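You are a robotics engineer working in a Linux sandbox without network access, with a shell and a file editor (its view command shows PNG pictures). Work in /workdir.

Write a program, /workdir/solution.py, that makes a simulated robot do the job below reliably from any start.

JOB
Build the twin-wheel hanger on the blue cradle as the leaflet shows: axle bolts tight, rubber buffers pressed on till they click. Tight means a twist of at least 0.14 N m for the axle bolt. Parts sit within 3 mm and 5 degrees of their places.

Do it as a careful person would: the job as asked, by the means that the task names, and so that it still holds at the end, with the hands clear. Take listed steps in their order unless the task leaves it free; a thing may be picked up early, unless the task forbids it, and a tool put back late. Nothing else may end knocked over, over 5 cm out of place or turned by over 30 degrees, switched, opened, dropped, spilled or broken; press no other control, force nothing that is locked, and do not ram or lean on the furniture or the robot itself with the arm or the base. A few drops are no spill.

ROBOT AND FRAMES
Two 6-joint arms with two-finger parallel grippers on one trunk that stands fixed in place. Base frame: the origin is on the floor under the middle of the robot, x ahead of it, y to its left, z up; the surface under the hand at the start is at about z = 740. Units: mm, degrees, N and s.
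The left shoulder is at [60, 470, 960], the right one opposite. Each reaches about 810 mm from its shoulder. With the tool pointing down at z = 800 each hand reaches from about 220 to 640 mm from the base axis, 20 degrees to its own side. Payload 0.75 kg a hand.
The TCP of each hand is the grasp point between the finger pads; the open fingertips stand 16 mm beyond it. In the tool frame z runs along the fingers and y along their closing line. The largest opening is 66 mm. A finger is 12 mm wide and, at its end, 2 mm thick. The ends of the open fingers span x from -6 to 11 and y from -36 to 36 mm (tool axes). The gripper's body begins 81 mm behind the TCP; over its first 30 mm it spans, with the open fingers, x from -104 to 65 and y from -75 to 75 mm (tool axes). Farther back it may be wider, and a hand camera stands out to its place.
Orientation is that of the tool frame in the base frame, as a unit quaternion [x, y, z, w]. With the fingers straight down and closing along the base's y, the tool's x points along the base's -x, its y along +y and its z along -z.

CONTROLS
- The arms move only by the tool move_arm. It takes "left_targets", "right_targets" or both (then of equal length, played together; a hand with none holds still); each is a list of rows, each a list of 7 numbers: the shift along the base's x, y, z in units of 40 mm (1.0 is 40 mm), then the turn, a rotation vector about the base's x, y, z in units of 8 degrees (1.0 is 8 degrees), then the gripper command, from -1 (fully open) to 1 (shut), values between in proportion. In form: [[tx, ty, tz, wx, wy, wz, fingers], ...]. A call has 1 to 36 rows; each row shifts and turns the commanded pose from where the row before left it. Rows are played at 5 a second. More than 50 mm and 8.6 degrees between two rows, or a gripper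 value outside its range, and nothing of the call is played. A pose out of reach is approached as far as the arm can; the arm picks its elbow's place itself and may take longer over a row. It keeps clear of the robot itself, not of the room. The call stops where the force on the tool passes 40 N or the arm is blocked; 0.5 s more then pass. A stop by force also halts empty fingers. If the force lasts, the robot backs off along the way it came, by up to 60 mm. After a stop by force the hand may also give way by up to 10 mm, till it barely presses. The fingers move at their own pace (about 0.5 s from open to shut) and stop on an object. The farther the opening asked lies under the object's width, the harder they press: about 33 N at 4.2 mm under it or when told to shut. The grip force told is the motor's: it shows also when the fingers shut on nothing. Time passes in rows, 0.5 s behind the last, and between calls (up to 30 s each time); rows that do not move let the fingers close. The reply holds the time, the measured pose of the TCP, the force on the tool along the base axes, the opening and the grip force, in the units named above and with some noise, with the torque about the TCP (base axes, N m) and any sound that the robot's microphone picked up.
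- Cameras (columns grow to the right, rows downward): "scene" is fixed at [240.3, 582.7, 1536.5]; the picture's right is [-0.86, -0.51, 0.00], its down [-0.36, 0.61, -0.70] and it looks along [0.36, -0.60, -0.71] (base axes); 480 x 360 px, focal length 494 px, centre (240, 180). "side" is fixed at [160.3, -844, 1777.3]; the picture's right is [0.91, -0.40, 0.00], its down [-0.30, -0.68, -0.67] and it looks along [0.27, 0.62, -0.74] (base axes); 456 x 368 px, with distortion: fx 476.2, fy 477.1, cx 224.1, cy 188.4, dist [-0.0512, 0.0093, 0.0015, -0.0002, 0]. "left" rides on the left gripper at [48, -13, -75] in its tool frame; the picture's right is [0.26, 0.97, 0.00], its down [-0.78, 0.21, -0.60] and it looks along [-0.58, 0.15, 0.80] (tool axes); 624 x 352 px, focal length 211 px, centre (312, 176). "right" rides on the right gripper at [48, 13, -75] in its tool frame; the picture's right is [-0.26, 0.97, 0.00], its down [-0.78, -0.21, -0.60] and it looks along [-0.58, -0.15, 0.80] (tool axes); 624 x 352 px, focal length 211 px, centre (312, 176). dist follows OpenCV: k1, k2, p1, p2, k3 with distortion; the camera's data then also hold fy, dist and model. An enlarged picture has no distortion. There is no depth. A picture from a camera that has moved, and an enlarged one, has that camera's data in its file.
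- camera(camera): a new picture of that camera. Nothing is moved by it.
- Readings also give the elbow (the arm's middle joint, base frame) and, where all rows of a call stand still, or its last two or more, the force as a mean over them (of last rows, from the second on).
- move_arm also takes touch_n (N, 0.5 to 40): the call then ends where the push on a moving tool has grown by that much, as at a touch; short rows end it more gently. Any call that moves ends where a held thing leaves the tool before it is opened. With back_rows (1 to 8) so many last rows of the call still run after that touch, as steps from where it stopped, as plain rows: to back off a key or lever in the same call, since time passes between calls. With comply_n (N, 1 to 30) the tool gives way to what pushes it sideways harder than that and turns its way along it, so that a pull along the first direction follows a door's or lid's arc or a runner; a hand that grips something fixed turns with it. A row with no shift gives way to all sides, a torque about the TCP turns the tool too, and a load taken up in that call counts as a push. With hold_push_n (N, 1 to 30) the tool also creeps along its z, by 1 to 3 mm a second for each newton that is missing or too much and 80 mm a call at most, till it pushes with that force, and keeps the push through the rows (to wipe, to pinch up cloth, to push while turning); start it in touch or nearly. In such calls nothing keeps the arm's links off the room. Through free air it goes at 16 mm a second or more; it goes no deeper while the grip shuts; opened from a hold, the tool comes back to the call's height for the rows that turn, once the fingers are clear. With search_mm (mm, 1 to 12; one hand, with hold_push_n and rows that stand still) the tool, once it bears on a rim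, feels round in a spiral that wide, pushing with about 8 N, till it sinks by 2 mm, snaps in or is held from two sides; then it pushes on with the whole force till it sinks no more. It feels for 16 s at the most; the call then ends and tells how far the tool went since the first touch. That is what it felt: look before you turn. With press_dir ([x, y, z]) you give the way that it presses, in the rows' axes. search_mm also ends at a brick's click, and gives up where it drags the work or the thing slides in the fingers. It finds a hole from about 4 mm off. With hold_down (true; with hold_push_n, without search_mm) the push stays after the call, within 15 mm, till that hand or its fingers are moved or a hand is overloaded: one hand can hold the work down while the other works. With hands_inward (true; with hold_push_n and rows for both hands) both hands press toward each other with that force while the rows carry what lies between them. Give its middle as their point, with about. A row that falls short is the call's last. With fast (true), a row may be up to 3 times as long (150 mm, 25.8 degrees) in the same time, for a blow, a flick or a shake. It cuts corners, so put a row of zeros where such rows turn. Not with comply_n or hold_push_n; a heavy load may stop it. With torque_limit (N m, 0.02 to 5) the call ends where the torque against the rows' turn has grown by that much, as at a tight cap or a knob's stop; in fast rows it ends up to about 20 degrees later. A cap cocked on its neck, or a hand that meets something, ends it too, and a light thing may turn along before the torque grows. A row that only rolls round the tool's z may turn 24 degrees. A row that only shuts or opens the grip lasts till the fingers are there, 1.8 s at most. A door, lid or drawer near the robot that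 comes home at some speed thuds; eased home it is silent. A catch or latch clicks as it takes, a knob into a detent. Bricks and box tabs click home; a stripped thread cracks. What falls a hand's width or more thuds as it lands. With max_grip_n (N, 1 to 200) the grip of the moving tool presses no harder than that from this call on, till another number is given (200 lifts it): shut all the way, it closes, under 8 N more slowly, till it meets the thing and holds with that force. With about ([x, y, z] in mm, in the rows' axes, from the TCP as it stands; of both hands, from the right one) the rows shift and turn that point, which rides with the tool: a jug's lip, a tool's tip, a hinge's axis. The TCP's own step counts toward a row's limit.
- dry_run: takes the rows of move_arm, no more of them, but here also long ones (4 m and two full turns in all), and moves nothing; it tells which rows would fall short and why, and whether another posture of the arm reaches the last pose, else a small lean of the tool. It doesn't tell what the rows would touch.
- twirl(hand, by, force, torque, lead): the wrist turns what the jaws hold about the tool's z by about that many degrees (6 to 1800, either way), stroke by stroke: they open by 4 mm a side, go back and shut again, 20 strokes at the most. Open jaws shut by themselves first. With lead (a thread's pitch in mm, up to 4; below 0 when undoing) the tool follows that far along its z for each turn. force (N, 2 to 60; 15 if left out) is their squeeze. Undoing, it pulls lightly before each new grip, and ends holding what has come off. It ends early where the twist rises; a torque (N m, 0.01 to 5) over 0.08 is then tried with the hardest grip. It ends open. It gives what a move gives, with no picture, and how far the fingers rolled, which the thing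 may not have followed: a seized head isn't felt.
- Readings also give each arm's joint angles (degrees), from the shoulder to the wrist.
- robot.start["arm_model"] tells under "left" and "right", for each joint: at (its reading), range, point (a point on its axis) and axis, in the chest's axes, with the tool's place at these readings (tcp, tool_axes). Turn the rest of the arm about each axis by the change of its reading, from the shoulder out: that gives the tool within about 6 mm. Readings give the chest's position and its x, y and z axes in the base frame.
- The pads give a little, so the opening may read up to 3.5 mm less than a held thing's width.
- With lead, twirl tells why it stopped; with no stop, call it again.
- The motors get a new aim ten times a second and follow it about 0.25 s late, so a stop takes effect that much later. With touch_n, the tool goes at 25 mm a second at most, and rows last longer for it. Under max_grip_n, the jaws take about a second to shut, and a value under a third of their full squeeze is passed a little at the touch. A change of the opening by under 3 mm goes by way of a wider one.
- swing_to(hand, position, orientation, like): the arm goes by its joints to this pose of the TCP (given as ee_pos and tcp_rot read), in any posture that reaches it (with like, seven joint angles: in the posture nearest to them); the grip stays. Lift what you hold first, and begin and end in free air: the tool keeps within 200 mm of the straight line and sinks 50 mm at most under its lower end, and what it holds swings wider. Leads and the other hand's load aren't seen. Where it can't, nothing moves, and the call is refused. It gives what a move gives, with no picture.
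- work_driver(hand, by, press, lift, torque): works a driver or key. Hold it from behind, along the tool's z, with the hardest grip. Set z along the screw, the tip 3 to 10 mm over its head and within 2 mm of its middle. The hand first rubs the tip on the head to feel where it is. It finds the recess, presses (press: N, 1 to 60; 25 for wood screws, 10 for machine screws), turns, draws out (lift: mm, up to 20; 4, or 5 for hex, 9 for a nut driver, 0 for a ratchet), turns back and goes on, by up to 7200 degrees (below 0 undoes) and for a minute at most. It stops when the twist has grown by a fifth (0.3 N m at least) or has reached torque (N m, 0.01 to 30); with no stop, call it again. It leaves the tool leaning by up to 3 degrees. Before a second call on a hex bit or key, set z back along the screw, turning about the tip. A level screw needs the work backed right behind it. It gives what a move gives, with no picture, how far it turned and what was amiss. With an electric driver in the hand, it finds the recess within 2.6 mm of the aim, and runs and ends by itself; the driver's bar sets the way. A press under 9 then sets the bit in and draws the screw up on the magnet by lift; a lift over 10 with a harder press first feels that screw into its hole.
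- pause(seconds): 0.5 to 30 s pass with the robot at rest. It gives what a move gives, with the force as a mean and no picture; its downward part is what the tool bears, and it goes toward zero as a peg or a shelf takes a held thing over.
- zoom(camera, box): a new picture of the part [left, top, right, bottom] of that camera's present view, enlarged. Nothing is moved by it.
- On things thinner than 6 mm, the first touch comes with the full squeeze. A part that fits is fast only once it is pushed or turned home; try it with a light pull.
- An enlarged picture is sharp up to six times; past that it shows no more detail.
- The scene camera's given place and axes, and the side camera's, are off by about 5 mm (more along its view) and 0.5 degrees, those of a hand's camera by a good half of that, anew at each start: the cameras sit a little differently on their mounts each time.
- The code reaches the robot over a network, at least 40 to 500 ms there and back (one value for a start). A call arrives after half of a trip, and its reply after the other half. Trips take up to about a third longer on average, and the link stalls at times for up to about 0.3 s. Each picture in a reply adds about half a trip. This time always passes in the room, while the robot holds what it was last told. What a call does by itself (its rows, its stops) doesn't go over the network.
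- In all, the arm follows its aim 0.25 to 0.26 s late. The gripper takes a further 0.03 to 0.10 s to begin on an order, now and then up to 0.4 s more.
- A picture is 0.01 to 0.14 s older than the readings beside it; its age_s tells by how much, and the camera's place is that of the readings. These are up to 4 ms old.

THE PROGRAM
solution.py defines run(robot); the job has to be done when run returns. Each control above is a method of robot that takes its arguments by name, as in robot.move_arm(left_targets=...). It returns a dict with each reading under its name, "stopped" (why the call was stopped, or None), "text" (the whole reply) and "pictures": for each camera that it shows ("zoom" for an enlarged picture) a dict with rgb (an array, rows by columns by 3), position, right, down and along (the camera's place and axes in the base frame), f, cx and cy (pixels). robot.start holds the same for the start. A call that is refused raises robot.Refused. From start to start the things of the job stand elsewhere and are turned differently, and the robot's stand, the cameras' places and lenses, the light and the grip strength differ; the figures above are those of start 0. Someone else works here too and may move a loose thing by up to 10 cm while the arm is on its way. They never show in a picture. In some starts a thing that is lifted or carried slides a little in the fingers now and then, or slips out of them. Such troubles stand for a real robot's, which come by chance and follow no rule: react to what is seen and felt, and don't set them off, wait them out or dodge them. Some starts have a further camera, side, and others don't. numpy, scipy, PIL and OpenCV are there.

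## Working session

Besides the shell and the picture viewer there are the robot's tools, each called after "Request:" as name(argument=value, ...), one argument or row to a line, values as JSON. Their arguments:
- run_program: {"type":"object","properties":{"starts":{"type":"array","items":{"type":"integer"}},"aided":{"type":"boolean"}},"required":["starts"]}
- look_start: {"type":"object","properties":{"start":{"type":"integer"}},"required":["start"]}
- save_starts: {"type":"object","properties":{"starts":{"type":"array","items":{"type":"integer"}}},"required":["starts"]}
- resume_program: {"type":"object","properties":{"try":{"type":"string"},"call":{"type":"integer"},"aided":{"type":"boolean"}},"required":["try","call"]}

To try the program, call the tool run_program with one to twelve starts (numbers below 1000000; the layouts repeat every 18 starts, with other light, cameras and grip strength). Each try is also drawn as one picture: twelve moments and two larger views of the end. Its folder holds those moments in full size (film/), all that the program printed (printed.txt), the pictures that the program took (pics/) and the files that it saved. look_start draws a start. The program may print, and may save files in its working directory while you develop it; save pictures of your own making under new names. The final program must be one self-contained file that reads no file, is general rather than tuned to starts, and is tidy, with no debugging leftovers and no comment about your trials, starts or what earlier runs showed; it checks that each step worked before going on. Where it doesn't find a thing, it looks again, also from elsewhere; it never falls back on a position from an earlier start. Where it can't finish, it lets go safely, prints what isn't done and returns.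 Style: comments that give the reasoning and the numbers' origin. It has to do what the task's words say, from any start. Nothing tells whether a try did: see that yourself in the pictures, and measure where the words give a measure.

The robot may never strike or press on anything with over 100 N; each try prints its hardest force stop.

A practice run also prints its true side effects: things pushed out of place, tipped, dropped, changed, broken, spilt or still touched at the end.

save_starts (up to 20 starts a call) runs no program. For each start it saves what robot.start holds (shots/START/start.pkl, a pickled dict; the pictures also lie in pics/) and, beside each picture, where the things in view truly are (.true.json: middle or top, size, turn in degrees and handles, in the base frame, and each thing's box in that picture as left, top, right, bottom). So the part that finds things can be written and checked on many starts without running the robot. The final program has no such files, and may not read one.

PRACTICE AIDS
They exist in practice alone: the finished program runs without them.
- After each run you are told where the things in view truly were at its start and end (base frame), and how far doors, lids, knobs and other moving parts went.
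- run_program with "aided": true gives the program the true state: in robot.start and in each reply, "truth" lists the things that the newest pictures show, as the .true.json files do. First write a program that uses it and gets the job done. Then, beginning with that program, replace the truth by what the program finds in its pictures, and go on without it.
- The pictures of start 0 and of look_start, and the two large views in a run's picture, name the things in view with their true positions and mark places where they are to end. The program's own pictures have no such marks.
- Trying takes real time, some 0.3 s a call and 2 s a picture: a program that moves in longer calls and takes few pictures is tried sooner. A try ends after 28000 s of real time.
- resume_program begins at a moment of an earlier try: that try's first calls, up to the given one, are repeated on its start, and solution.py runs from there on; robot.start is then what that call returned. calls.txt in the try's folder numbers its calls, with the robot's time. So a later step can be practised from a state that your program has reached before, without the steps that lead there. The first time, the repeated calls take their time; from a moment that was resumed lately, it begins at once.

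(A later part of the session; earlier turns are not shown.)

```bash
cd /workdir && cat src/e_arm.py src/f_find.py
```

```text
# ----------------------------------------------------------------------------------------------
# The arms
# ----------------------------------------------------------------------------------------------

# Links as in robot.start["arm_model"]. The upper arm has a kink of 59.55 mm.
UPPER_ARM, KINK, FOREARM, HAND = np.hypot(300, 59.55), np.degrees(np.arctan2(59.55, 300)), 300.0, 199.75
# The joints' ranges less a margin for their lag; the wrist keeps clear of its singular, straight pose.
LOWEST, HIGHEST = np.array([-150, -80, 26, -165, 12, -170]), np.array([150, 68.5, 165, 165, 121, 170])
SOFTNESS = np.array([0.3, 0.21, 0.16, 0.7, 0.58, 5.5])      # degrees for each N m, from pressing on the bench
WIND_UP = np.array([1.2, 1.8, 1.2, 1.5, 1.5, 2.5])          # a tool that is stuck is pushed by no more: some 6 to 10 N
FULLY_OPEN = 66.0


def chain(q):
    """A point on each joint's axis, the axes and the tool's pose, all from the shoulder."""
    waist = rz(q[0])
    forearm = waist @ ry(q[1] + q[2])
    rolled = forearm @ rz(q[3])
    R = rolled @ ry(q[4]) @ rz(q[5])
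    elbow = UPPER_ARM * (waist @ ry(q[1] + KINK))[:, 2]
    wrist = elbow + FOREARM * forearm[:, 2]
    return (np.array([0 * UP, 0 * UP, elbow, wrist, wrist, wrist]),
            np.array([UP, waist[:, 1], waist[:, 1], forearm[:, 2], rolled[:, 1], R[:, 2]]), pose(wrist + HAND * R[:, 2], R))


def jacobian(q, point=(0, 0, 0)):
    """The shift (mm) of a point in the tool's frame and the tool's turn, for each degree of each joint."""
    points, axes, T = chain(q)
    return np.r_[np.cross(axes, app(T, point) - points).T * RAD, axes.T]


def joints_for(T):
    """The elbow-up joint angles for a tool pose given from the shoulder; out of reach the arm is straight."""
    wrist = T[:3, 3] - HAND * T[:3, 2]
    d, slope = norm(wrist), angle(UP, wrist)
    a, b = (np.degrees(np.arccos(np.clip((m * m + d * d - n * n) / (2 * m * d), -1, 1)))
            for m, n in ((UPPER_ARM, FOREARM), (FOREARM, UPPER_ARM)))
    M = (rz(heading(wrist)) @ ry(slope + b)).T @ T[:3, :3]
    return np.array([heading(wrist), slope - a - KINK, a + b + KINK, heading(M[:, 2]), angle(UP, M[:, 2]), heading([-M[2, 0], M[2, 1]])])


def tool_axes(azimuth, lean):
    """Fingers down, closing level, their tips swung by lean toward the azimuth; the camera is behind them."""
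    return rz(azimuth) @ ry(180 - lean)


def pose_error(wanted, actual, point=(0, 0, 0)):
    return np.r_[app(wanted, point) - app(actual, point), rotvec(wanted[:3, :3] @ actual[:3, :3].T)]


class Trouble(Exception):
    """Something did not go as planned; the step may be tried again."""


class Arm:
    """One arm, moved by true poses.

    Two errors lie between a command and the truth. The joints lag behind their aims by their sag and by a
    band of friction: both are learnt from the readings (lag) and added to each command. The readings are
    off by joint offsets, which the hand's camera measures (offsets, shift), and by a small rest that holds
    only near the last picture (local)."""

    def __init__(self, robot, side):
        self.robot, self.side = robot, side
        self.shoulder = np.round(robot.start['chest position']) + [60, 470 * SIDES[side], 0]
        self.offsets, self.shift, self.local = np.zeros(6), np.zeros(3), np.eye(4)
        # All places are counted from the cradle, so the shift and the waist also take up the error of its first guess.
        askew = np.r_[1, np.zeros(5), np.cross(UP, self.shoulder - [500, 0, 0]) * RAD]
        self.model_doubt = np.diag([0.7, 0.6, 0.6, 2, 1.2, 2.5, 15, 15, 2]) ** 2 + 1.5 ** 2 * np.outer(askew, askew)
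        self.lag = np.r_[np.zeros(6), 0.22, 0.85, 0.36, 0.12, 0.05, 0.3]
        self.lag_doubt = np.diag(np.r_[0.1, 0.4, 0.4, 0.3, 0.3, 0.3, 0.08, 0.12, 0.12, 0.06, 0.04, 0.08]) ** 2
        self.way, self.opening, self.load = np.zeros(6), FULLY_OPEN, 0.0
        self.part = self.in_hand = self.source = self.aim = self.grey = None
        self.held_width, self.troubles, self.clicked = 0.0, 0, False
        self.take(robot.start)
        self.mount = inv(self.read) @ Picture(robot.start['pictures'][side]).read

    # ---- readings and the model ----

    def take(self, reply):
        self.read = pose(reply[self.side + '_ee_pos'], Rotation.from_quat(reply[self.side + '_tcp_rot']).as_matrix())
        self.q = joints_for(pose(-self.shoulder) @ self.read)
        self.width, self.squeeze = reply[self.side + '_gripper_width'], reply[self.side + '_finger_force']
        self.twist = reply[self.side + '_moment'][2]
        self.clicked |= any(line.startswith('heard') and ('snap' in line or 'click' in line) for line in reply['text'].splitlines())
        self.carry_along()

    def carry_along(self):
        if self.part:
            self.part.T = self.T @ self.in_hand

    def model(self, q):
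        return pose(self.shoulder + self.shift) @ chain(q + self.offsets)[2]

    @property
    def T(self):
        return self.local @ self.model(self.q)

    def joints(self, T):
        return joints_for(pose(-self.shoulder - self.shift) @ inv(self.local) @ T) - self.offsets

    def sag(self, q, push=0.0):
        """How far the aims must lie from the joints to bear the arm and its load, and to push down (N)."""
        points, axes, T = chain(q)
        elbow, wrist = points[2], points[3]
        # Weights in N with their places and the number of joints that bear them.
        weights = ((6.0, elbow * 2 / 3, 2), (5.6, (elbow + wrist) / 2, 3), (7.5, app(T, [-20, 0, -100]), 6),
                   (self.load - push, app(T, [0, 0, 10]), 6))
        return SOFTNESS * sum(w / 1000 * (np.cross(p - points, UP) * axes).sum(1) * (np.arange(6) < n) for w, p, n in weights)

    def aim_for(self, q, push=0.0):
        return q + self.sag(q, push) + self.lag[:6] + self.way * self.lag[6:]

    def learn_lag(self, travelled):
        """A Kalman step on the joints that were at an edge of their band. Aims jitter by 0.7 mm and 0.25 degrees."""
        self.lag_doubt[:6, :6] += np.diag([0.3, 1, 1, 1, 1, 1]) * 0.2 ** 2 * min(0.02 + travelled / 150, 1)
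        use = (abs(self.way) == 1) | (np.arange(6) >= 3)
        to_joints = np.linalg.inv(jacobian(self.q))
        noise = to_joints @ np.diag([0.7] * 3 + [0.25] * 3) ** 2 @ to_joints.T + 0.07 ** 2 * np.eye(6)
        H = np.c_[np.eye(6), np.diag(self.way)][use]
        gain = self.lag_doubt @ H.T @ np.linalg.inv(H @ self.lag_doubt @ H.T + noise[use][:, use])
        self.lag += gain @ np.clip(self.aim - self.aim_for(self.q), -1, 1)[use]
        self.lag_doubt -= gain @ H @ self.lag_doubt

    # ---- commands ----

    def swing(self, q):
        """Goes to these joints by an absolute command; rows are relative, so this tells where the aim is."""
        aim = np.clip(q, LOWEST - 3, HIGHEST + 1) + self.sag(q) + self.lag[:6]
        T = pose(self.shoulder) @ chain(aim)[2]
        like = np.insert(aim * ([-1, 1, 1, -1, 1, -1] if self.side == 'left' else 1), 2, 0)
        self.take(self.robot.swing_to(hand=self.side, position=T[:3, 3].tolist(), like=like.tolist(),
                                      orientation=Rotation.from_matrix(T[:3, :3]).as_quat().tolist()))
        self.aim, self.way = aim, np.zeros(6)

    def play(self, aims, **options):
        """Plays a row for each aim (more if it is too long for one)."""
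        poses, rows = [chain(u)[2] for u in [self.aim, *aims]], []
        for a, b in zip(poses, poses[1:]):
            step = pose_error(b, a)
            n = int(max(norm(step[:3]) / 48, norm(step[3:]) / 8.4)) + 1
            rows += [[*(step[:3] / n / 40).tolist(), *(step[3:] / n / 8).tolist(), float(1 - 2 * self.opening / FULLY_OPEN)]] * n
        self.aim = aims[-1]
        for i in range(0, len(rows), 36):
            reply = self.robot.move_arm(**{self.side + '_targets': rows[i:i + 36]}, **options)
            self.take(reply)
            if reply['stopped']:
                raise Trouble(f"the {self.side} arm was {reply['stopped']}")

    def aims_along(self, path, push=0.0):
        """Aims that take the joints along a path; each is put at the edge of its band that it moves toward."""
        aims, rest = [], self.q.copy()
        for q in path:
            moving = abs(q - rest) > 0.08
            self.way, rest = np.where(moving, np.sign(q - rest), self.way), np.where(moving, q, rest)
            aims.append(self.aim_for(q, push))
        return aims

    def follow(self, path, speed=40.0, opening=None, fingers_first=False, push=None):
        """Along a path of joint angles at up to speed mm a row, easing out so that nothing overshoots.
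        With a push (N, downward) the tool is in touch with something; otherwise it has to arrive."""
        path = np.array([self.q, *path])
        if abs(np.diff(path, axis=0)).max() > 90:
            raise Trouble(f'the {self.side} wrist would have to turn over on its way')
        poses = [chain(q)[2] for q in path]
        steps = [pose_error(b, a) for a, b in zip(poses, poses[1:])]
        length = np.cumsum([0] + [max(norm(s[:3]), 5 * norm(s[3:]), 4.5 * abs(d).max(), 1e-6) for s, d in zip(steps, np.diff(path, axis=0))])
        marks, step = [length[-1]], min(speed, 5.0)
        while marks[0] > 1.3 * step:
            marks.insert(0, marks[0] - step)
            step = min(speed, 2.5 * step)
        self.opening = self.opening if opening is None else opening
        aims = self.aims_along(np.array([np.interp(marks, length, joint) for joint in path.T]).T, push or 0)
        self.play([self.aim] * fingers_first + aims + aims[-1:] * int(length[-1] > 40))
        if push is None:
            short = pose_error(chain(path[-1])[2], chain(self.q)[2])
            if norm(short[:3]) > 18 or norm(short[3:]) > 5:     # three times what the joints' friction explains
                raise Trouble(f'the {self.side} arm did not get where it was sent')
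            self.learn_lag(length[-1])

    def line(self, goal, start=None):
        """Joint angles along the straight way to a pose."""
        start = self.T if start is None else start
        step = pose_error(goal, start)
        n = int(max(norm(step[:3]) / 10, norm(step[3:]) / 4)) + 1
        return [self.joints(pose(start[:3, 3] + step[:3] * s, rot(step[3:] * s) @ start[:3, :3])) for s in np.arange(1, n + 1) / n]

    def nudge(self, goal, point, planned=0.0):
        """One small step that brings a point of the tool toward its goal; gives the shift that was commanded.

        Each mm of command adds jitter, so the step is kept close to the planned one, and a joint doesn't turn
        back across its band for a small gain: the others make up for it, at the price of up to 1.5 degrees."""
        error = pose_error(goal, self.T, point)
        scale = np.array([0.2, 0.2, 0.4] + [1.5 if norm(error[3:]) < 1.5 else 0.12] * 3)
        moving, turning_back = np.array([100, 30, 30, 60, 80, 8]), np.array([60, 150, 100, 0, 0, 8])
        A, error, options = jacobian(self.q, point) / scale[:, None], error / scale, []
        for free in product((True, False), repeat=4):
            free = np.r_[free[:3], True, True, free[3]]
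            B = A * free
            step = np.linalg.solve(B.T @ B + np.diag(moving), B.T @ error + moving * planned * free)
            options.append((((B @ step - error) ** 2 + moving * (step - planned) ** 2 + turning_back * (step * self.way < 0)).sum(), step))
        step = min(options, key=lambda option: option[0])[1]
        way = np.where(abs(step) > [0, 0, 0, 0.05, 0.03, 0], np.sign(step), self.way)
        aim, self.way = self.aim + (way - self.way) * self.lag[6:], way
        lead = aim - self.aim_for(self.q)
        step = np.clip(step, np.minimum(-WIND_UP - lead, 0), np.maximum(WIND_UP - lead, 0))
        self.play([aim + step])
        return jacobian(self.q, point)[:3] @ step

    def settle(self, goal, point, within=0.5, tries=4):
        for _ in range(tries):
            error = pose_error(goal, self.T, point)
            if norm(error[:2]) < within and abs(error[2]) < 1.2 and norm(error[3:]) < 2:
                break
            self.nudge(goal, point)

    def lower(self, goal, point, step=1.5, give=8.0, guided=-np.inf, patience=0, way=None):
        """Takes a point of the tool straight down to its goal, and tells how high over that it ends.

        The arm is soft, so a touch shows as a command that runs ahead of the tool: give (mm) of that, 2 to 3 N,
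        ends it. With patience it first feels round for a hole in so many steps of a spiral. Under the height
        guided, the hole leads the way and nothing is corrected sideways. A way gives the pose for each height."""
        ahead, felt, way = 0.0, 0, way or partial(raised, goal)
        for _ in range(80 + patience):
            error = pose_error(goal, self.T, point)[:3]
            height, touching = -error[2], ahead > give
            if height < 0.4 or (touching and (felt >= patience or height < guided)):
                break
            felt += touching
            aside = -error * [1, 1, 0] if height < guided else 0.06 * felt * rz(35 * felt)[:, 0]
            down = 0 if touching else min(step, max(height / 2, 0.6))
            commanded = self.nudge(pose(aside) @ way(height - down), point, self.joints(way(height - down)) - self.joints(way(height)))
            ahead = max(ahead - commanded[2] - height - pose_error(goal, self.T, point)[2], 0)
        return -pose_error(goal, self.T, point)[2]

    def relax(self):
        """Puts each aim in the middle of its band: the arm stays where it is and presses on nothing."""
        self.way = np.zeros(6)
        self.play([self.aim_for(self.q)])

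    def set_fingers(self, opening, **options):
        self.opening = min(opening, FULLY_OPEN)
        self.play([self.aim] * 2, **options)

    # ---- the hand's camera ----

    def look(self, *spots):
        """A picture, and an enlarged one of each spot (centre, radius)."""
        view = View(Picture(self.robot.camera(camera=self.side)['pictures'][self.side]), self.T @ self.mount)
        view.q, view.grey, view.fingers = self.q, self.grey, make_fingers(self.width, inv(self.mount))
        view.mask_fingers(view.pictures[0])
        for centre, radius in spots:
            self.enlarge(view, centre, radius)
        return view

    def enlarge(self, view, centre, radius):
        wide = view.pictures[0]
        depth = max(app(inv(view.T), centre)[2], 20)
        half = wide.size / 2 * np.clip(2.3 * radius * wide.f / depth / wide.size[1], 1 / 6, 0.8)     # sharp up to six times
        middle = np.clip(view.project(centre), half, wide.size - half)
        reply = self.robot.zoom(camera=self.side, box=np.r_[middle - half, middle + half].tolist())
        view.pictures.append(Picture(reply['pictures']['zoom']))
        view.mask_fingers(view.pictures[-1])

    def find_mount(self, view):
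        """The camera sits some mm off its given place on the hand: the fingers in its pictures tell where."""
        self.enlarge(view, app(self.T, [0, 0, 8]), 48)
        fingers, seen = make_fingers(self.width, np.eye(4)), View(view.pictures[0], self.mount.copy())
        seen.pictures = view.pictures
        for finger in fingers:
            finger.held = True
        found = fit(seen, fingers, [Freedom(seen, [3, 3, 3, 0.25, 0.25, 0.25])])
        if min(share for share, _ in found.values()) < 0.5:
            raise Trouble(f'the {self.side} fingers are not to be made out')
        self.mount, view.T, view.fingers = seen.T, self.T @ seen.T, make_fingers(self.width, inv(seen.T))
        for picture in view.pictures:
            view.mask_fingers(picture)

    def sighting_jacobian(self, q):
        return np.c_[jacobian(q + self.offsets, self.mount[:3, 3]), np.eye(6, 3)]

    def camera_doubt(self, q):
        """How far the camera may be off the model: by its own doubt, and by 1 mm and 0.3 degrees that it can't explain."""
        H = self.sighting_jacobian(q)
        return H @ self.model_doubt @ H.T + np.diag([1.0] * 3 + [0.3] * 3) ** 2

    def believe(self, view, doubt):
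        """A Kalman step on the model; and from here on the tool is taken to be where this fitted view puts it."""
        H = self.sighting_jacobian(view.q)
        before = self.camera_doubt(view.q)
        gain = self.model_doubt @ H.T @ np.linalg.inv(before)
        step = gain @ pose_error(view.T, self.model(view.q) @ self.mount)
        self.offsets, self.shift = self.offsets + step[:6], self.shift + step[6:]
        self.model_doubt = self.model_doubt - gain @ (before - doubt) @ gain.T
        self.local = view.T @ inv(self.mount) @ inv(self.model(view.q))
        self.carry_along()


# ----------------------------------------------------------------------------------------------
# Finding things: patches of the right colour and shape in a map of the bench give first guesses
# ----------------------------------------------------------------------------------------------

CELL = 3.0
GRID = np.stack(np.meshgrid(np.arange(200, 800, CELL), np.arange(-600, 600, CELL), [0.0], indexing='ij'), -1)[:, :, 0]


def ramp(x, zero, one):
    return np.clip((x - zero) / (one - zero), 0, 1)


def bench_map(view, z):
    """The view's tones as if everything lay at this height, and where it shows the bench at all."""
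    picture = view.pictures[0]
    uv = view.project(GRID + z * UP)
    return picture.sample(picture.tones, uv), picture.shows(uv) & (app(inv(view.T), GRID + z * UP)[..., 2] > 0)


def likeness(t, material):
    """From 0 to 1, how much tones (taken against the bench's grey) look like a material."""
    light, warm, purple = np.moveaxis(t, -1, 0)
    plain = ramp(abs(warm), 0.45, 0.3)
    return dict(blue=ramp(warm, -0.25, -0.5), dark=ramp(light - 2 * purple, -0.15, -0.45) * plain,
                white=ramp(light, 0.15, 0.3) * plain, zinc=ramp(light, -0.05, 0.15) * ramp(abs(warm), 0.3, 0.15),
                wood=ramp(warm, 0.25, 0.4) * ramp(warm, 1.3, 1.05), red=ramp(purple, 0.4, 0.8) * ramp(warm, 0.4, 0.8),
                brass=ramp(warm, 1.0, 1.4) * ramp(purple, 0.2, 0))[material]


def footprint(body, yaw):
    """A template: positive where the body shows its main material from above, negative in a band round it."""
    reach, band = (15, 7) if isinstance(body, Part) else (50, 9)
    xy = np.stack(np.meshgrid(*[np.arange(-reach, reach + 1) * CELL] * 2, [0.0], indexing='ij'), -1).reshape(-1, 3)
    eye = 1e5 * UP
    depth, seen = cast([Body('', body.shapes, body.hiding, pose(R=rz(yaw)))], eye, unit(xy - eye))
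    inside = (seen == body.shapes[0].material).reshape(2 * reach + 1, -1)
    covered = np.isfinite(depth).reshape(inside.shape).astype(np.uint8)
    around = cv2.dilate(covered, np.ones((band, band))) > covered
    return np.float32(inside / inside.sum() - around / around.sum())


def open_map(view, z, known):
    """Tones against the bench's grey, and the cells that are in view and not taken by known things."""
    t, seen = bench_map(view, z)
    taken = np.zeros(seen.shape, np.uint8)
    taken[seen] = cast(known, view.p, unit(GRID[seen] + z * UP - view.p))[0] < np.inf
    return t - view.grey, seen & (cv2.dilate(taken, np.ones((3, 3))) == 0)


def apart(found, distance):
    """The best of the scored places, best first, less those that lie near a better one."""
    best = []
    for guess in sorted(found, key=lambda g: -g[0]):
        if all(norm(guess[1] - other[1]) > distance for other in best):
            best.append(guess)
    return best


def votes(view, body, z, known):
    """For each cell 0.5 if it shows the body's main material, -0.5 if it doesn't, and 0 if it is hidden."""
    t, free = open_map(view, z, known)
    return np.float32((likeness(t, list(COLOURS)[body.shapes[0].material]) - 0.5) * free)


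def best_places(vote, templates, z, least):
    """Where the templates, one for each yaw, collect the most votes: score (1 at best), place and yaw."""
    scores = np.array([cv2.filter2D(vote, -1, template, borderType=cv2.BORDER_CONSTANT) for template in templates.values()])
    score = scores.max(0)
    tops = np.argwhere((score == cv2.dilate(score, np.ones((9, 9)))) & (score > least))
    return apart([(score[i, j], GRID[i, j] + z * UP, list(templates)[scores[:, i, j].argmax()]) for i, j in tops], 20)


def matches(view, body, z, yaws, known):
    return best_places(votes(view, body, z, known), {yaw: footprint(body, yaw) for yaw in yaws}, z, 0.35)


def specks(view, known):
    """Steel has no colour of its own. It shows as a speck of light and dark, as big as a bolt, on plain bench."""
    z = BENCH + 8
    t, free = open_map(view, z, known)
    around = cv2.medianBlur(np.uint8(np.clip(128 + 80 * t[..., 0], 0, 255)), 15) / 80 - 1.6
    free &= (abs(t[..., 1]) < 0.4) & (norm(GRID[..., :2] - view.p[:2], axis=-1) < 1.3 * (view.p[2] - z))
    contrast, found = abs(t[..., 0] - around) * free, []
    for level in (0.07, 0.11, 0.17, 0.25):
        mask = cv2.morphologyEx(np.uint8(contrast > level), cv2.MORPH_CLOSE, np.ones((3, 3)))
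        mask = cv2.morphologyEx(mask, cv2.MORPH_OPEN, np.ones((2, 2)))
        for contour in cv2.findContours(cv2.dilate(mask, np.ones((3, 3))), cv2.RETR_EXTERNAL, cv2.CHAIN_APPROX_NONE)[0]:
            (j, i), size, _ = cv2.minAreaRect(contour)
            width, length = (np.sort(size) - 1) * CELL
            speck = cv2.drawContours(np.zeros_like(mask), [contour], 0, 1, -1)
            ring = (cv2.dilate(speck, np.ones((7, 7))) > speck) & free
            if 28 < length < 62 and 9 < width < 38 and ring.any() and -0.6 < np.median(t[ring, 0]) < 0.3:
                alone = 1 - np.sqrt((contrast[ring] ** 2).mean() / (contrast[speck & mask > 0] ** 2).mean())
                found.append((alone * np.exp(-((length - 44) / 14) ** 2 - ((width - 22) / 12) ** 2), GRID[round(i), round(j)] + z * UP, 0))
    return apart([guess for guess in found if guess[0] > 0.15], 25)


def match_bolt(view, place, floor, known):
    """The poses of a lying bolt near a place that look most like the picture, each with its correlation.

    A bolt's outline is faint against the bench, but its shading is steady: bright steel is the lighter, the
    higher the ray points that it mirrors. That is drawn for each heading and slid over the picture."""
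    bolt, picture, step, half = Part('bolt'), view.pictures[-1], 0.8, 38
    X = place + np.stack(np.meshgrid(*[np.arange(-70, 71) * step] * 2, [0.0]), -1)[:, :, 0] @ turn_onto(UP, view.p - place).T
    rays, uv = unit(X - view.p), view.project(X, picture)
    t = picture.sample(cv2.GaussianBlur(picture.tones, (0, 0), 0.4 * step * picture.f / norm(view.p - place)), uv) - view.grey

    def grown(mask, mm):
        return cv2.distanceTransform(np.uint8(~mask), cv2.DIST_L2, 3) * step <= mm

    def detail(image, valid):
        blurred = [cv2.GaussianBlur(np.float32(x), (0, 0), 4 / step) for x in (image * valid, valid)]
        return np.float32(np.clip(image - blurred[0] / (blurred[1] + 1e-3), -0.4, 0.4) * valid)

    others = np.isfinite(cast(known, view.p, rays.reshape(-1, 3))[0]).reshape(uv.shape[:2]) & (floor < BENCH + 1)
    plain = picture.shows(uv) & ~grown(others, 1.5) & ~grown(abs(t[..., 1]) > 0.45, 1)
    seen = detail(t[..., 0], plain)
    found, middle = [], rays[70 - half:71 + half, 70 - half:71 + half]
    for yaw in range(0, 360, 10):
        bolt.T = pose([*place[:2], floor]) @ bolt.resting(80, yaw)
        depth = cast([bolt], view.p, middle.reshape(-1, 3))[0].reshape(middle.shape[:2])
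        own = np.isfinite(depth)
        normals = unit(np.cross(*np.gradient(middle * np.where(own, depth, depth[own].max())[..., None], axis=(0, 1))))
        mirrored = middle[..., 2] - 2 * (middle * normals).sum(-1) * normals[..., 2]
        drawn = np.where(own, 0.28 * mirrored - 0.2 + 0.6 * np.maximum(mirrored, 0) ** 4, -0.15 * grown(own, 2.5))
        window = np.float32(grown(own, 9))
        drawn = detail(cv2.GaussianBlur(drawn, (0, 0), 0.6), np.ones_like(own))
        slide = lambda image, template: cv2.matchTemplate(image, template, cv2.TM_CCORR)
        score = slide(seen, drawn) / np.sqrt((slide(seen ** 2, window) + 1) * (drawn ** 2).sum())
        i, j = np.unravel_index(score.argmax(), score.shape)
        ray = rays[i + half, j + half]
        found.append((score[i, j], pose(view.p + ray * (place[2] - view.p[2]) / ray[2] - place) @ bolt.T))
    tops = [this for i, this in enumerate(found) if this[0] >= max(found[i - 1][0], found[(i + 1) % len(found)][0], 0.25)]
    return sorted(tops, key=lambda top: -top[0])[:4]
```

```bash
cd /workdir && cat src/g_plan.py src/h_bench.py
```

```text
# ----------------------------------------------------------------------------------------------
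# Choosing an arm and a grip. With the tool upright an arm doesn't reach the axles, so the tool leans.
# ----------------------------------------------------------------------------------------------

FORK_GRIP, FORK_WIDTH = np.array([-6.0, AXLE_Y, FORK_TOP - 2]), 26.0
TIP = np.array([np.mean(TIP_X), 0, TIP_Z])
ROOM = 7.0          # each finger's room at the side of a thing that it goes down to
UNSURE = dict(pinch=2, flat=4)      # the cost of grips that have little hold
HOVER = 35.0        # the height over a grip or a seat from which the hand looks
TRUNK = (190, 835)  # the front (x) and the top (z) of the robot's own body, as dry_run tells them


@lru_cache
def hand_points(opening):
    """Points on the fingers, and on the gripper's body as the task gives it and the wrist, in the tool's frame."""
    (z0, *tip), (z1, *root) = FINGER_WEDGE
    fingers = []
    for z in (16, 13, 10, 6, 2, -3, -9, -16, -24, -34, -46, -58):
        x0, x1, y0, y1 = np.add(tip, np.subtract(root, tip) * (z - z0) / (z1 - z0))
        fingers += [(x, s * (y + opening / 2), z) for x in np.linspace(x0, x1, 4) for y in (y0, y1) for s in (1, -1)]
    body = [*product(np.linspace(-104, 65, 8), np.linspace(-75, 75, 7), (-81, -111)), *product((-70, 70), (-45, 45), [-HAND])]
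    return np.array(fingers), np.array(body)


def pad_point(lean, below):
    """The middle of the finger's level chord at the height below over its lowest corner, in the tool's frame."""
    lean = wrap(lean, 180)
    down = np.array([np.sin(lean * RAD), np.cos(lean * RAD)])
    (z0, a0, b0, *_), (z1, a1, b1, *_) = FINGER_WEDGE
    corners = np.array([(a1, z1), (a0, z0), (b0, z0), (b1, z1)])
    depth = corners @ down - (corners @ down).max() + below
    ends = [p + (q - p) * d / (d - e) for p, q, d, e in zip(corners, corners[1:], depth, depth[1:]) if (d > 0) != (e > 0)]
    x, z = np.mean(ends, axis=0)
    return np.array([x, 0, z])


def grips(thing, T):
    """Ways to grip a thing that has this pose: a key, which is the same for grips that hold it alike, the
    width between the fingers, and tool poses, each with a cost for being askew."""
    tilt = angle(T[:3, 2], UP)
    lying = 45 < tilt < 135

    def placed(point, pad, turns, skews=(0,)):
        """A lying part swings round between the closing fingers, so they may come down on it askew."""
        turns = [(skew, rz(skew) @ T[:3, :3] @ R) for R in turns for skew in skews]
        return [((skew / 14) ** 2 + (R[2, 1] / 0.22) ** 2, pose(app(T, point) - R @ pad, R)) for skew, R in turns if R[2, 2] < -0.5]

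    for lean in (lean for lean in range(-175, 180, 5) if abs(abs(lean) - tilt) < 60):       # against the thing's axis
        if not isinstance(thing, Part):
            for side, spin in product((1, -1), (0, 180)):
                yield (lean, (side, spin)), FORK_WIDTH, placed(FORK_GRIP * [1, side, 1], pad_point(lean, 7), [tool_axes(spin, lean)])
        elif not lying:
            turns = [tool_axes(azimuth, lean) for azimuth in range(0, 360, 6)]
            yield (lean, 'top'), thing.width, placed(thing.grip * UP, pad_point(lean, thing.below), turns)
            if thing.name == 'washer':      # off its peg, the fingertips can't reach under it
                yield (lean, 'flat'), thing.width, placed(thing.grip * UP, pad_point(lean, 1.8), turns)
        else:
            turns = [tool_axes(heading(T[2, :2]) + side + roll, lean) for side in (0, 180) for roll in (0, 12, -12)]
            yield (lean, 'top'), thing.width, placed(thing.grip * UP, TIP - [0, 0, 4], turns, (0, 15, -15))
            if thing.name == 'bolt' and lean % 10 == 0:
                yield (lean, 'shank'), 8.0, placed(22 * UP, TIP - [0, 0, 3], turns, (0, 20, -20))
    if thing.name == 'bolt' and lying:      # the head is pinched like a coin, with the fingertips just clear of the shank
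        turns = [T[:3, :3].T @ tool_axes(heading(T[:3, 2]) + side, lean) for side in (90, -90) for lean in range(-55, 60, 5)]
        yield (90, 'pinch'), 11.5, placed(thing.grip * UP, TIP + [0, 0, 4.5], turns, (0, 12, -12, 24, -24))


def tail_grip(lean):
    """The tool's pose on the frame for lifting it. The frame weighs 4.7 N and twists out of a weak grip anywhere
    but next to its centre of weight: at the root of the tail, with the fingers' steeper edges bearing on the
    crossbar and ending 2 mm under it."""
    R = tool_axes(180, -lean)
    return pose([-22, 0, -2] - R @ [TIP_X[1], 0, TIP_Z], R)


def head_grip(bolt, lean, azimuth):
    """The tool pose for turning a bolt that stands; the fingertips stay 2 mm over its washer."""
    R = tool_axes(azimuth, lean)
    return pose(app(bolt.T, bolt.grip * UP) - R @ pad_point(lean, 3.5), R)


def allowed(q):
    return (q > LOWEST).all() and (q < HIGHEST).all()


def strain(arm, T):
    """How awkward a tool pose is; infinite if it, or the one over it, is out of reach."""
    q = arm.joints(T)
    if not (allowed(q) and allowed(arm.joints(raised(T, 70)))):
        return np.inf
    hand = app(pose(-arm.shift) @ T, np.vstack(hand_points(FULLY_OPEN)))
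    if (hand[:, [0, 2]] - TRUNK).max(1).min() < 22:
        return np.inf
    sight = angle(T[:3, :3] @ ([0, 0, 12] - arm.mount[:3, 3]), -UP)        # a flat view tells little about distance
    return ((max(66 - q[2], 0) / 13) ** 2 + (max(q[1] - 63, 0) / 4) ** 2 + (max(28 - q[4], 0) / 10) ** 2
            + (q[3] / 70) ** 2 + 0.5 * (q[5] / 160) ** 8 + (angle(T[:3, 2], -UP) / 35) ** 2 + (sight / 50) ** 4)


class Room:
    """What the hand has to keep clear of: the bench, the known things and the leaflet.

    The leaflet stands behind the cradle and behind every part, and leans back by 30 degrees or more."""

    def __init__(self, bodies, leaflet, failed=()):
        self.bodies, self.leaflet, self.failed = bodies, leaflet, failed

    def gap(self, X, without=None):
        near = [b.gap(X) for b in self.bodies if b is not without and b.T is not None and not b.held]
        height = X[:, 2] - BENCH
        return min(height.min(), ((self.leaflet - X[:, 0]) * np.cos(30 * RAD) + height * np.sin(30 * RAD)).min(), *near)

    def crowding(self, T, opening, thing):
        """A cost for a hand that comes close to other things, infinite if it meets them. Where a grip has
        failed, something unknown may be in the way."""
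        fingers, body = (self.gap(app(T, X), thing) for X in hand_points(opening))
        if fingers < -2.1 or body < 5:
            return np.inf
        unknown = sum(2 * np.exp(-(norm(pose_error(T, other, TIP)) / 25) ** 2) for other in self.failed)
        return (max(2.5 - fingers, 0) / 2) ** 2 + (max(20 - body, 0) / 10) ** 2 + unknown

    def easiest(self, arm, poses, width, thing):
        """The best of some tool poses: its cost, the pose and the opening to go down with."""
        best = np.inf, None, None
        for cost, T in sorted(((strain(arm, T) + askew, T) for askew, T in poses), key=lambda pair: pair[0]):
            for room, dearer in ((ROOM, 0), (3, 1.5)):
                if cost + dearer < best[0]:
                    total = cost + dearer + self.crowding(T, min(width + 2 * room, FULLY_OPEN), thing)
                    best = min(best, (total, T, min(width + 2 * room, FULLY_OPEN)), key=lambda option: option[0])
        return best

    def reaches(self, arms, thing, T, keys=None):
        """For each arm and kind of grip that can hold the thing in this pose, the easiest way to."""
        found = {(arm, key): (*self.easiest(arm, poses, width, thing), width)
                 for key, width, poses in grips(thing, T) for arm in arms if keys is None or (arm, key) in keys}
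        return {key: way for key, way in found.items() if way[0] < np.inf}


def best_carry(here, there):
    """The cheapest grip that serves at both ends: its cost, arm and key."""
    return min(((here[k][0] + there[k][0] + UNSURE.get(k[1][1], 0), *k) for k in here if k in there),
               key=lambda carry: carry[0], default=(np.inf, None, None))


# ----------------------------------------------------------------------------------------------
# The bench: what is known to lie where, going about over it, and searching it
# ----------------------------------------------------------------------------------------------

# Poses from which the hands' cameras together show the whole bench: for each arm three rows (y), and in
# each row three places (x, lean). The middle one of the first row shows the cradle.
LOOKOUT_ROWS, LOOKOUT_PLACES = dict(left=(260, 110, 400), right=(-170, -330, -20)), ((420, 5), (330, -5), (500, 15))
CARRY_HEIGHT = BENCH + 72       # clears a bolt that stands in the hanger, the tallest thing at 63 mm
FOUND = 0.6                     # the share of a thing's outline that has to lie on edges


class Bench:
    def __init__(self, robot):
        self.arms = [Arm(robot, side) for side in SIDES]
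        self.cradle, self.frame, self.rest, self.board = make_cradle(), make_frame(), make_rest(), make_board()
        self.loose, self.built = [], []      # the parts that were found, and what is already on the cradle
        self.failed = []                     # the tool poses of grips that went wrong
        self.lost_at, self.wood = None, 0

    @property
    def known(self):
        return [b for b in dict.fromkeys([self.cradle, self.frame, self.rest, self.board, *self.built, *self.loose]) if b.T is not None]

    def room(self, *things):
        behind = [app(thing.T, thing.corners)[:, 0].max() + 12 for thing in things if thing]
        return Room(self.known, max([(self.cradle.p[0] if self.cradle.T is not None else 550) + 95, *behind]), self.failed)

    # ---- going about ----

    def park_pose(self, arm):
        return pose([320, 470 * SIDES[arm.side], 1000], tool_axes(0, 0))

    def park(self, arm):
        if norm(arm.T[:3, 3] - self.park_pose(arm)[:3, 3]) > 40:
            self.travel(arm, self.park_pose(arm))

    def use(self, arm):
        for other in self.arms:
            if other is not arm:
                self.park(other)

    def travel(self, arm, goal, opening=None):
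        """Straight up, across by the joints and straight down. Where the way across would dip or swing out
        toward the leaflet, it is taken higher or nearer to the shoulder."""
        points = np.vstack([*hand_points(FULLY_OPEN), *([app(arm.in_hand, arm.part.corners)] if arm.part else [])])
        reach = max(app(T, points)[:, 0].max() - (app(T, points)[:, 2].min() - BENCH) / 2 for T in (arm.T, goal))
        room = Room([], max(self.room().leaflet, reach))
        for higher, nearer in product((0, 40, 90), (0, 25, 50)):
            up, over = (raised(T, max(CARRY_HEIGHT + higher - app(T, points)[:, 2].min(), 0)) for T in (arm.T, goal))
            a, b = (np.clip(arm.joints(T), LOWEST, HIGHEST) for T in (up, over))
            fold = nearer * np.array([0, -0.8, 1, 0, 0, 0])
            across = [a + (b - a) * s + fold * np.sin(np.pi * s) for s in np.linspace(0, 1, 21)]
            clouds = [app(arm.local @ arm.model(q), points) for q in across]
            if all(X[:, 2].min() > CARRY_HEIGHT - 8 and room.gap(X) > 0 for X in clouds):
                break
        arm.follow(np.clip([*arm.line(up), *across, *arm.line(goal, over)], LOWEST - 3, HIGHEST + 1), 30 if arm.part else 45, opening)

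    # ---- looking about ----

    def orient(self, arm, view):
        """Corrects the arm's idea of where it is by the cradle in this view; tells if that could be done."""
        start = view.T = arm.model(view.q) @ arm.mount
        freedom = Freedom(view, arm.camera_doubt(view.q))
        share, count = fit(view, [self.cradle], [freedom], self.known)[self.cradle]
        if share < FOUND or count < 40:
            view.T, freedom.doubt = start, arm.camera_doubt(view.q)
        arm.believe(view, freedom.doubt)
        return view.T is not start

    def lookouts(self, arms, near=None):
        """Takes the arms to one lookout after another, the nearest to a place first, and gives their views."""
        places = [(arm, x, LOOKOUT_ROWS[arm.side][row], lean) for row in range(3) for arm in arms for x, lean in LOOKOUT_PLACES]
        if near is not None:
            places.sort(key=lambda place: np.hypot(place[1] + 70 + 4 * place[3] - near[0], (place[2] - near[1]) / 2))
        for arm, x, y, lean in places:
            self.use(arm)
            self.travel(arm, pose([x, y, 1000], tool_axes(-15 * SIDES[arm.side], lean)), FULLY_OPEN)
            yield arm, arm.look()

    def begin(self):
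        """Parks the arms, and has each find its camera's mount, the bench's grey and the cradle."""
        for arm in self.arms:
            arm.swing(arm.joints(self.park_pose(arm)))
        for arm in self.arms:
            for _, view in self.lookouts([arm]):
                if arm.grey is None:
                    arm.find_mount(view)
                    t, seen = bench_map(view, BENCH)
                    arm.grey = view.grey = np.median(t[seen], axis=0)
                if self.cradle.T is None:
                    best = matches(view, self.cradle, BENCH + CRADLE_TOP, [0], [])[:1]
                    self.cradle.T = pose([*best[0][1][:2], BENCH]) if best else None
                if self.cradle.T is not None and self.orient(arm, view):
                    self.scan(arm, view)
                    break
                if arm is self.arms[0]:
                    self.cradle.T = None
            else:
                raise Trouble('the cradle is not to be found')

    def missing(self):
        names = [thing.name for thing in (self.frame, self.board) if thing.T is None]
        return names + [name for name in PART_NAMES if sum(part.name == name for part in self.loose + self.built) < 2]

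    def search(self, name):
        """Looks round till all things of this name are found, first where the last one was lost."""
        if name in self.missing():
            for arm, view in self.lookouts(self.arms if name == 'frame' else self.arms[::-1], self.lost_at):
                self.orient(arm, view)
                self.scan(arm, view)
                if name not in self.missing():
                    break
        self.lost_at = None

    def forget(self, thing):
        """A thing is gone from its place. If it stood on the board, that may have been moved with all on it."""
        on_board = lambda part: self.board.T is not None and self.board.gap(part.p[None]) < 3
        gone = [thing, self.board, *filter(on_board, self.loose)] if on_board(thing) else [thing]
        self.loose, self.lost_at = [part for part in self.loose if part not in gone], thing.middle
        for other in gone:
            other.T = None

    def scan(self, arm, view):
        """Tries the guesses that a view gives for all that is missing."""
        for name in ('frame', 'board', *PART_NAMES):
            if name not in self.missing() or (name in ON_BOARD and self.board.T is None):
                continue
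            if name == 'frame':
                guesses = matches(view, self.frame, BENCH + 18, range(0, 360, 10), [])[:1]
            elif name == 'board':
                guesses = matches(view, self.board, BENCH + 20, range(-90, 90, 10), self.known)[:1]
            elif name == 'bolt':
                guesses = specks(view, self.known)[:8]
            else:
                alike = [part for part in self.built[1:] + self.loose if name in (part.name, 'washer')]
                guesses = matches(view, Part(name), BENCH + 16, [0], self.known if name == 'wheel' else alike)[:4]
            for score, place, yaw in guesses:
                if name in self.missing() and (name == 'bolt' or score > 0.48):
                    close = copy(view)
                    close.pictures = view.pictures[:1]
                    arm.enlarge(close, place, 125 if name in ('frame', 'board') else 45)
                    if name == 'frame':
                        self.identify_frame(close, place, yaw)
                    elif name == 'board':
                        self.identify_board(close, place, yaw)
                    else:
                        self.identify_part(close, place, name)

    def identify_frame(self, view, place, yaw):
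        """The frame need not lie level."""
        self.rest.T, guess = None, self.frame_at_rest(pose(place, rz(yaw)))
        self.frame.T = raised(guess, max(BENCH + 9 - guess[2, 3], 0))
        share, count = fit(view, [self.frame], [Freedom(self.frame, [6, 6, 5, 4, 4, 4])], self.known)[self.frame]
        if share < FOUND or count < 200:
            self.frame.T = None
            return
        self.wood = 0
        self.measure_rest(view)

    def measure_rest(self, view):
        """Little of the wooden rest shows, so the views are added up. In doubt it is taken to be under the frame."""
        z = BENCH + REST_TOP
        under_frame = bench_map(view, z)[1] & ~open_map(view, z, [self.frame])[1]
        self.wood = 0.7 * self.wood + votes(view, self.rest, z, [b for b in self.known if b is not self.rest]) + 0.05 * under_frame
        distance = norm(GRID[..., :2] - self.frame.middle[:2], axis=-1)
        templates = {yaw: np.maximum(footprint(self.rest, yaw), 0) for yaw in range(0, 360, 4)}
        for _, place, yaw in best_places(np.float32(self.wood * ramp(distance, 260, 80)), templates, z, 0.02)[:1]:
            self.rest.T = pose([*place[:2], BENCH], rz(yaw))
            fit(view, [self.rest], [Freedom(self.rest, [3, 3, 0, 0, 0, 2.5])], self.known)

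    def identify_board(self, view, place, yaw):
        """The board is the same both ways round; the parts on it tell its ends apart."""
        options = []
        for turn in (yaw, yaw + 180):
            board = make_board()
            board.T, parts = pose([*place[:2], BENCH], rz(turn)), [Part(name) for name in ON_BOARD for _ in BOARD_ROWS]
            for part, y in zip(parts, BOARD_ROWS * 3):
                part.T = board.T @ pose([ON_BOARD[part.name][0], y, ON_BOARD[part.name][1]])
            fit(view, [board, *parts], [Freedom([board, *parts], [5, 5, 1, 0, 0, 4])], self.known)
            found = fit(view, [board, *parts], [Freedom(part, [1, 1, 0, 0, 0, 0]) for part in parts], self.known, coarse=False)
            if found[board][0] > FOUND and min(count for _, count in found.values()) > 8:
                options.append((sum(share for share, _ in found.values()), board.T, [part for part in parts if found[part][0] > 0.5]))
        if options:
            _, self.board.T, parts = max(options, key=lambda option: option[0])
            self.loose += [part for part in parts if all(norm(part.p - other.p) > 10 for other in self.loose)]

    def floor(self, places, without=None):
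        """The height of what lies under each place."""
        eye = np.mean(np.atleast_2d(places), axis=0) + 1e5 * UP
        rays = unit(np.atleast_2d(places) - eye)
        depth = cast([b for b in self.known if not b.held and b is not without], eye, rays)[0]
        return np.maximum(eye[2] + depth * rays[:, 2], BENCH).reshape(np.shape(places)[:-1])

    def frame_at_rest(self, T):
        """How the frame comes to lie at a place: with its centre of weight as low as what is under it allows."""
        T, points = level(T, BENCH), self.frame.underside
        heights = self.floor(app(T, points), self.frame) - BENCH
        z, *slope = linprog([1, *FRAME_WEIGHT_AT], -np.c_[np.ones(len(points)), points[:, :2]], -heights, bounds=(None, None)).x
        return raised(T, z) @ pose(R=turn_onto(UP, [-slope[0], -slope[1], 1]))

    def identify_part(self, view, place, name):
        """Fits the part in each way that it can rest, at the first two places on the line of sight that have
        a floor under them. A bolt has to match by its shading as well."""
        part, options = Part(name), [(0, None)]
        heights, lift = BENCH + np.arange(60, -1, -1), min(part.height / 2, 8)
        line = view.p + np.outer((heights + lift - view.p[2]) / (place[2] - view.p[2]), place - view.p)
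        floors = self.floor(line)
        for i in np.flatnonzero(np.diff(floors > heights - 0.5, prepend=False))[:3:2]:
            if name == 'bolt':
                guesses = [(likeness - 0.3, T) for likeness, T in match_bolt(view, line[i], heights[i], self.known)]
            else:
                guesses = [(0, pose([*line[i, :2], heights[i]]) @ part.resting(tilt, yaw))
                           for tilt in part.rests for yaw in (range(0, 360, 30) if 0 < tilt < 180 else [0])]
            tilt = 0 if heights[i] == BENCH else 4      # on other things it may lie askew
            sigma = [1.2, 1.2, 1, tilt, tilt, 6] if name == 'bolt' else [3.5, 3.5, 1 + tilt / 4, tilt, tilt, 12]
            for bonus, part.T in guesses:
                share, count = fit(view, [part], [Freedom(part, sigma, pose(part.middle))], self.known)[part]
                options.append(((share + bonus) * (count > (80 if name == 'bolt' else 30)), part.T))
        score, part.T = max(options, key=lambda option: option[0])
        if score > 0.7 and all(norm(part.middle - other.middle) > 12 for other in self.loose + self.built[1:]):
            self.loose.append(part)
```

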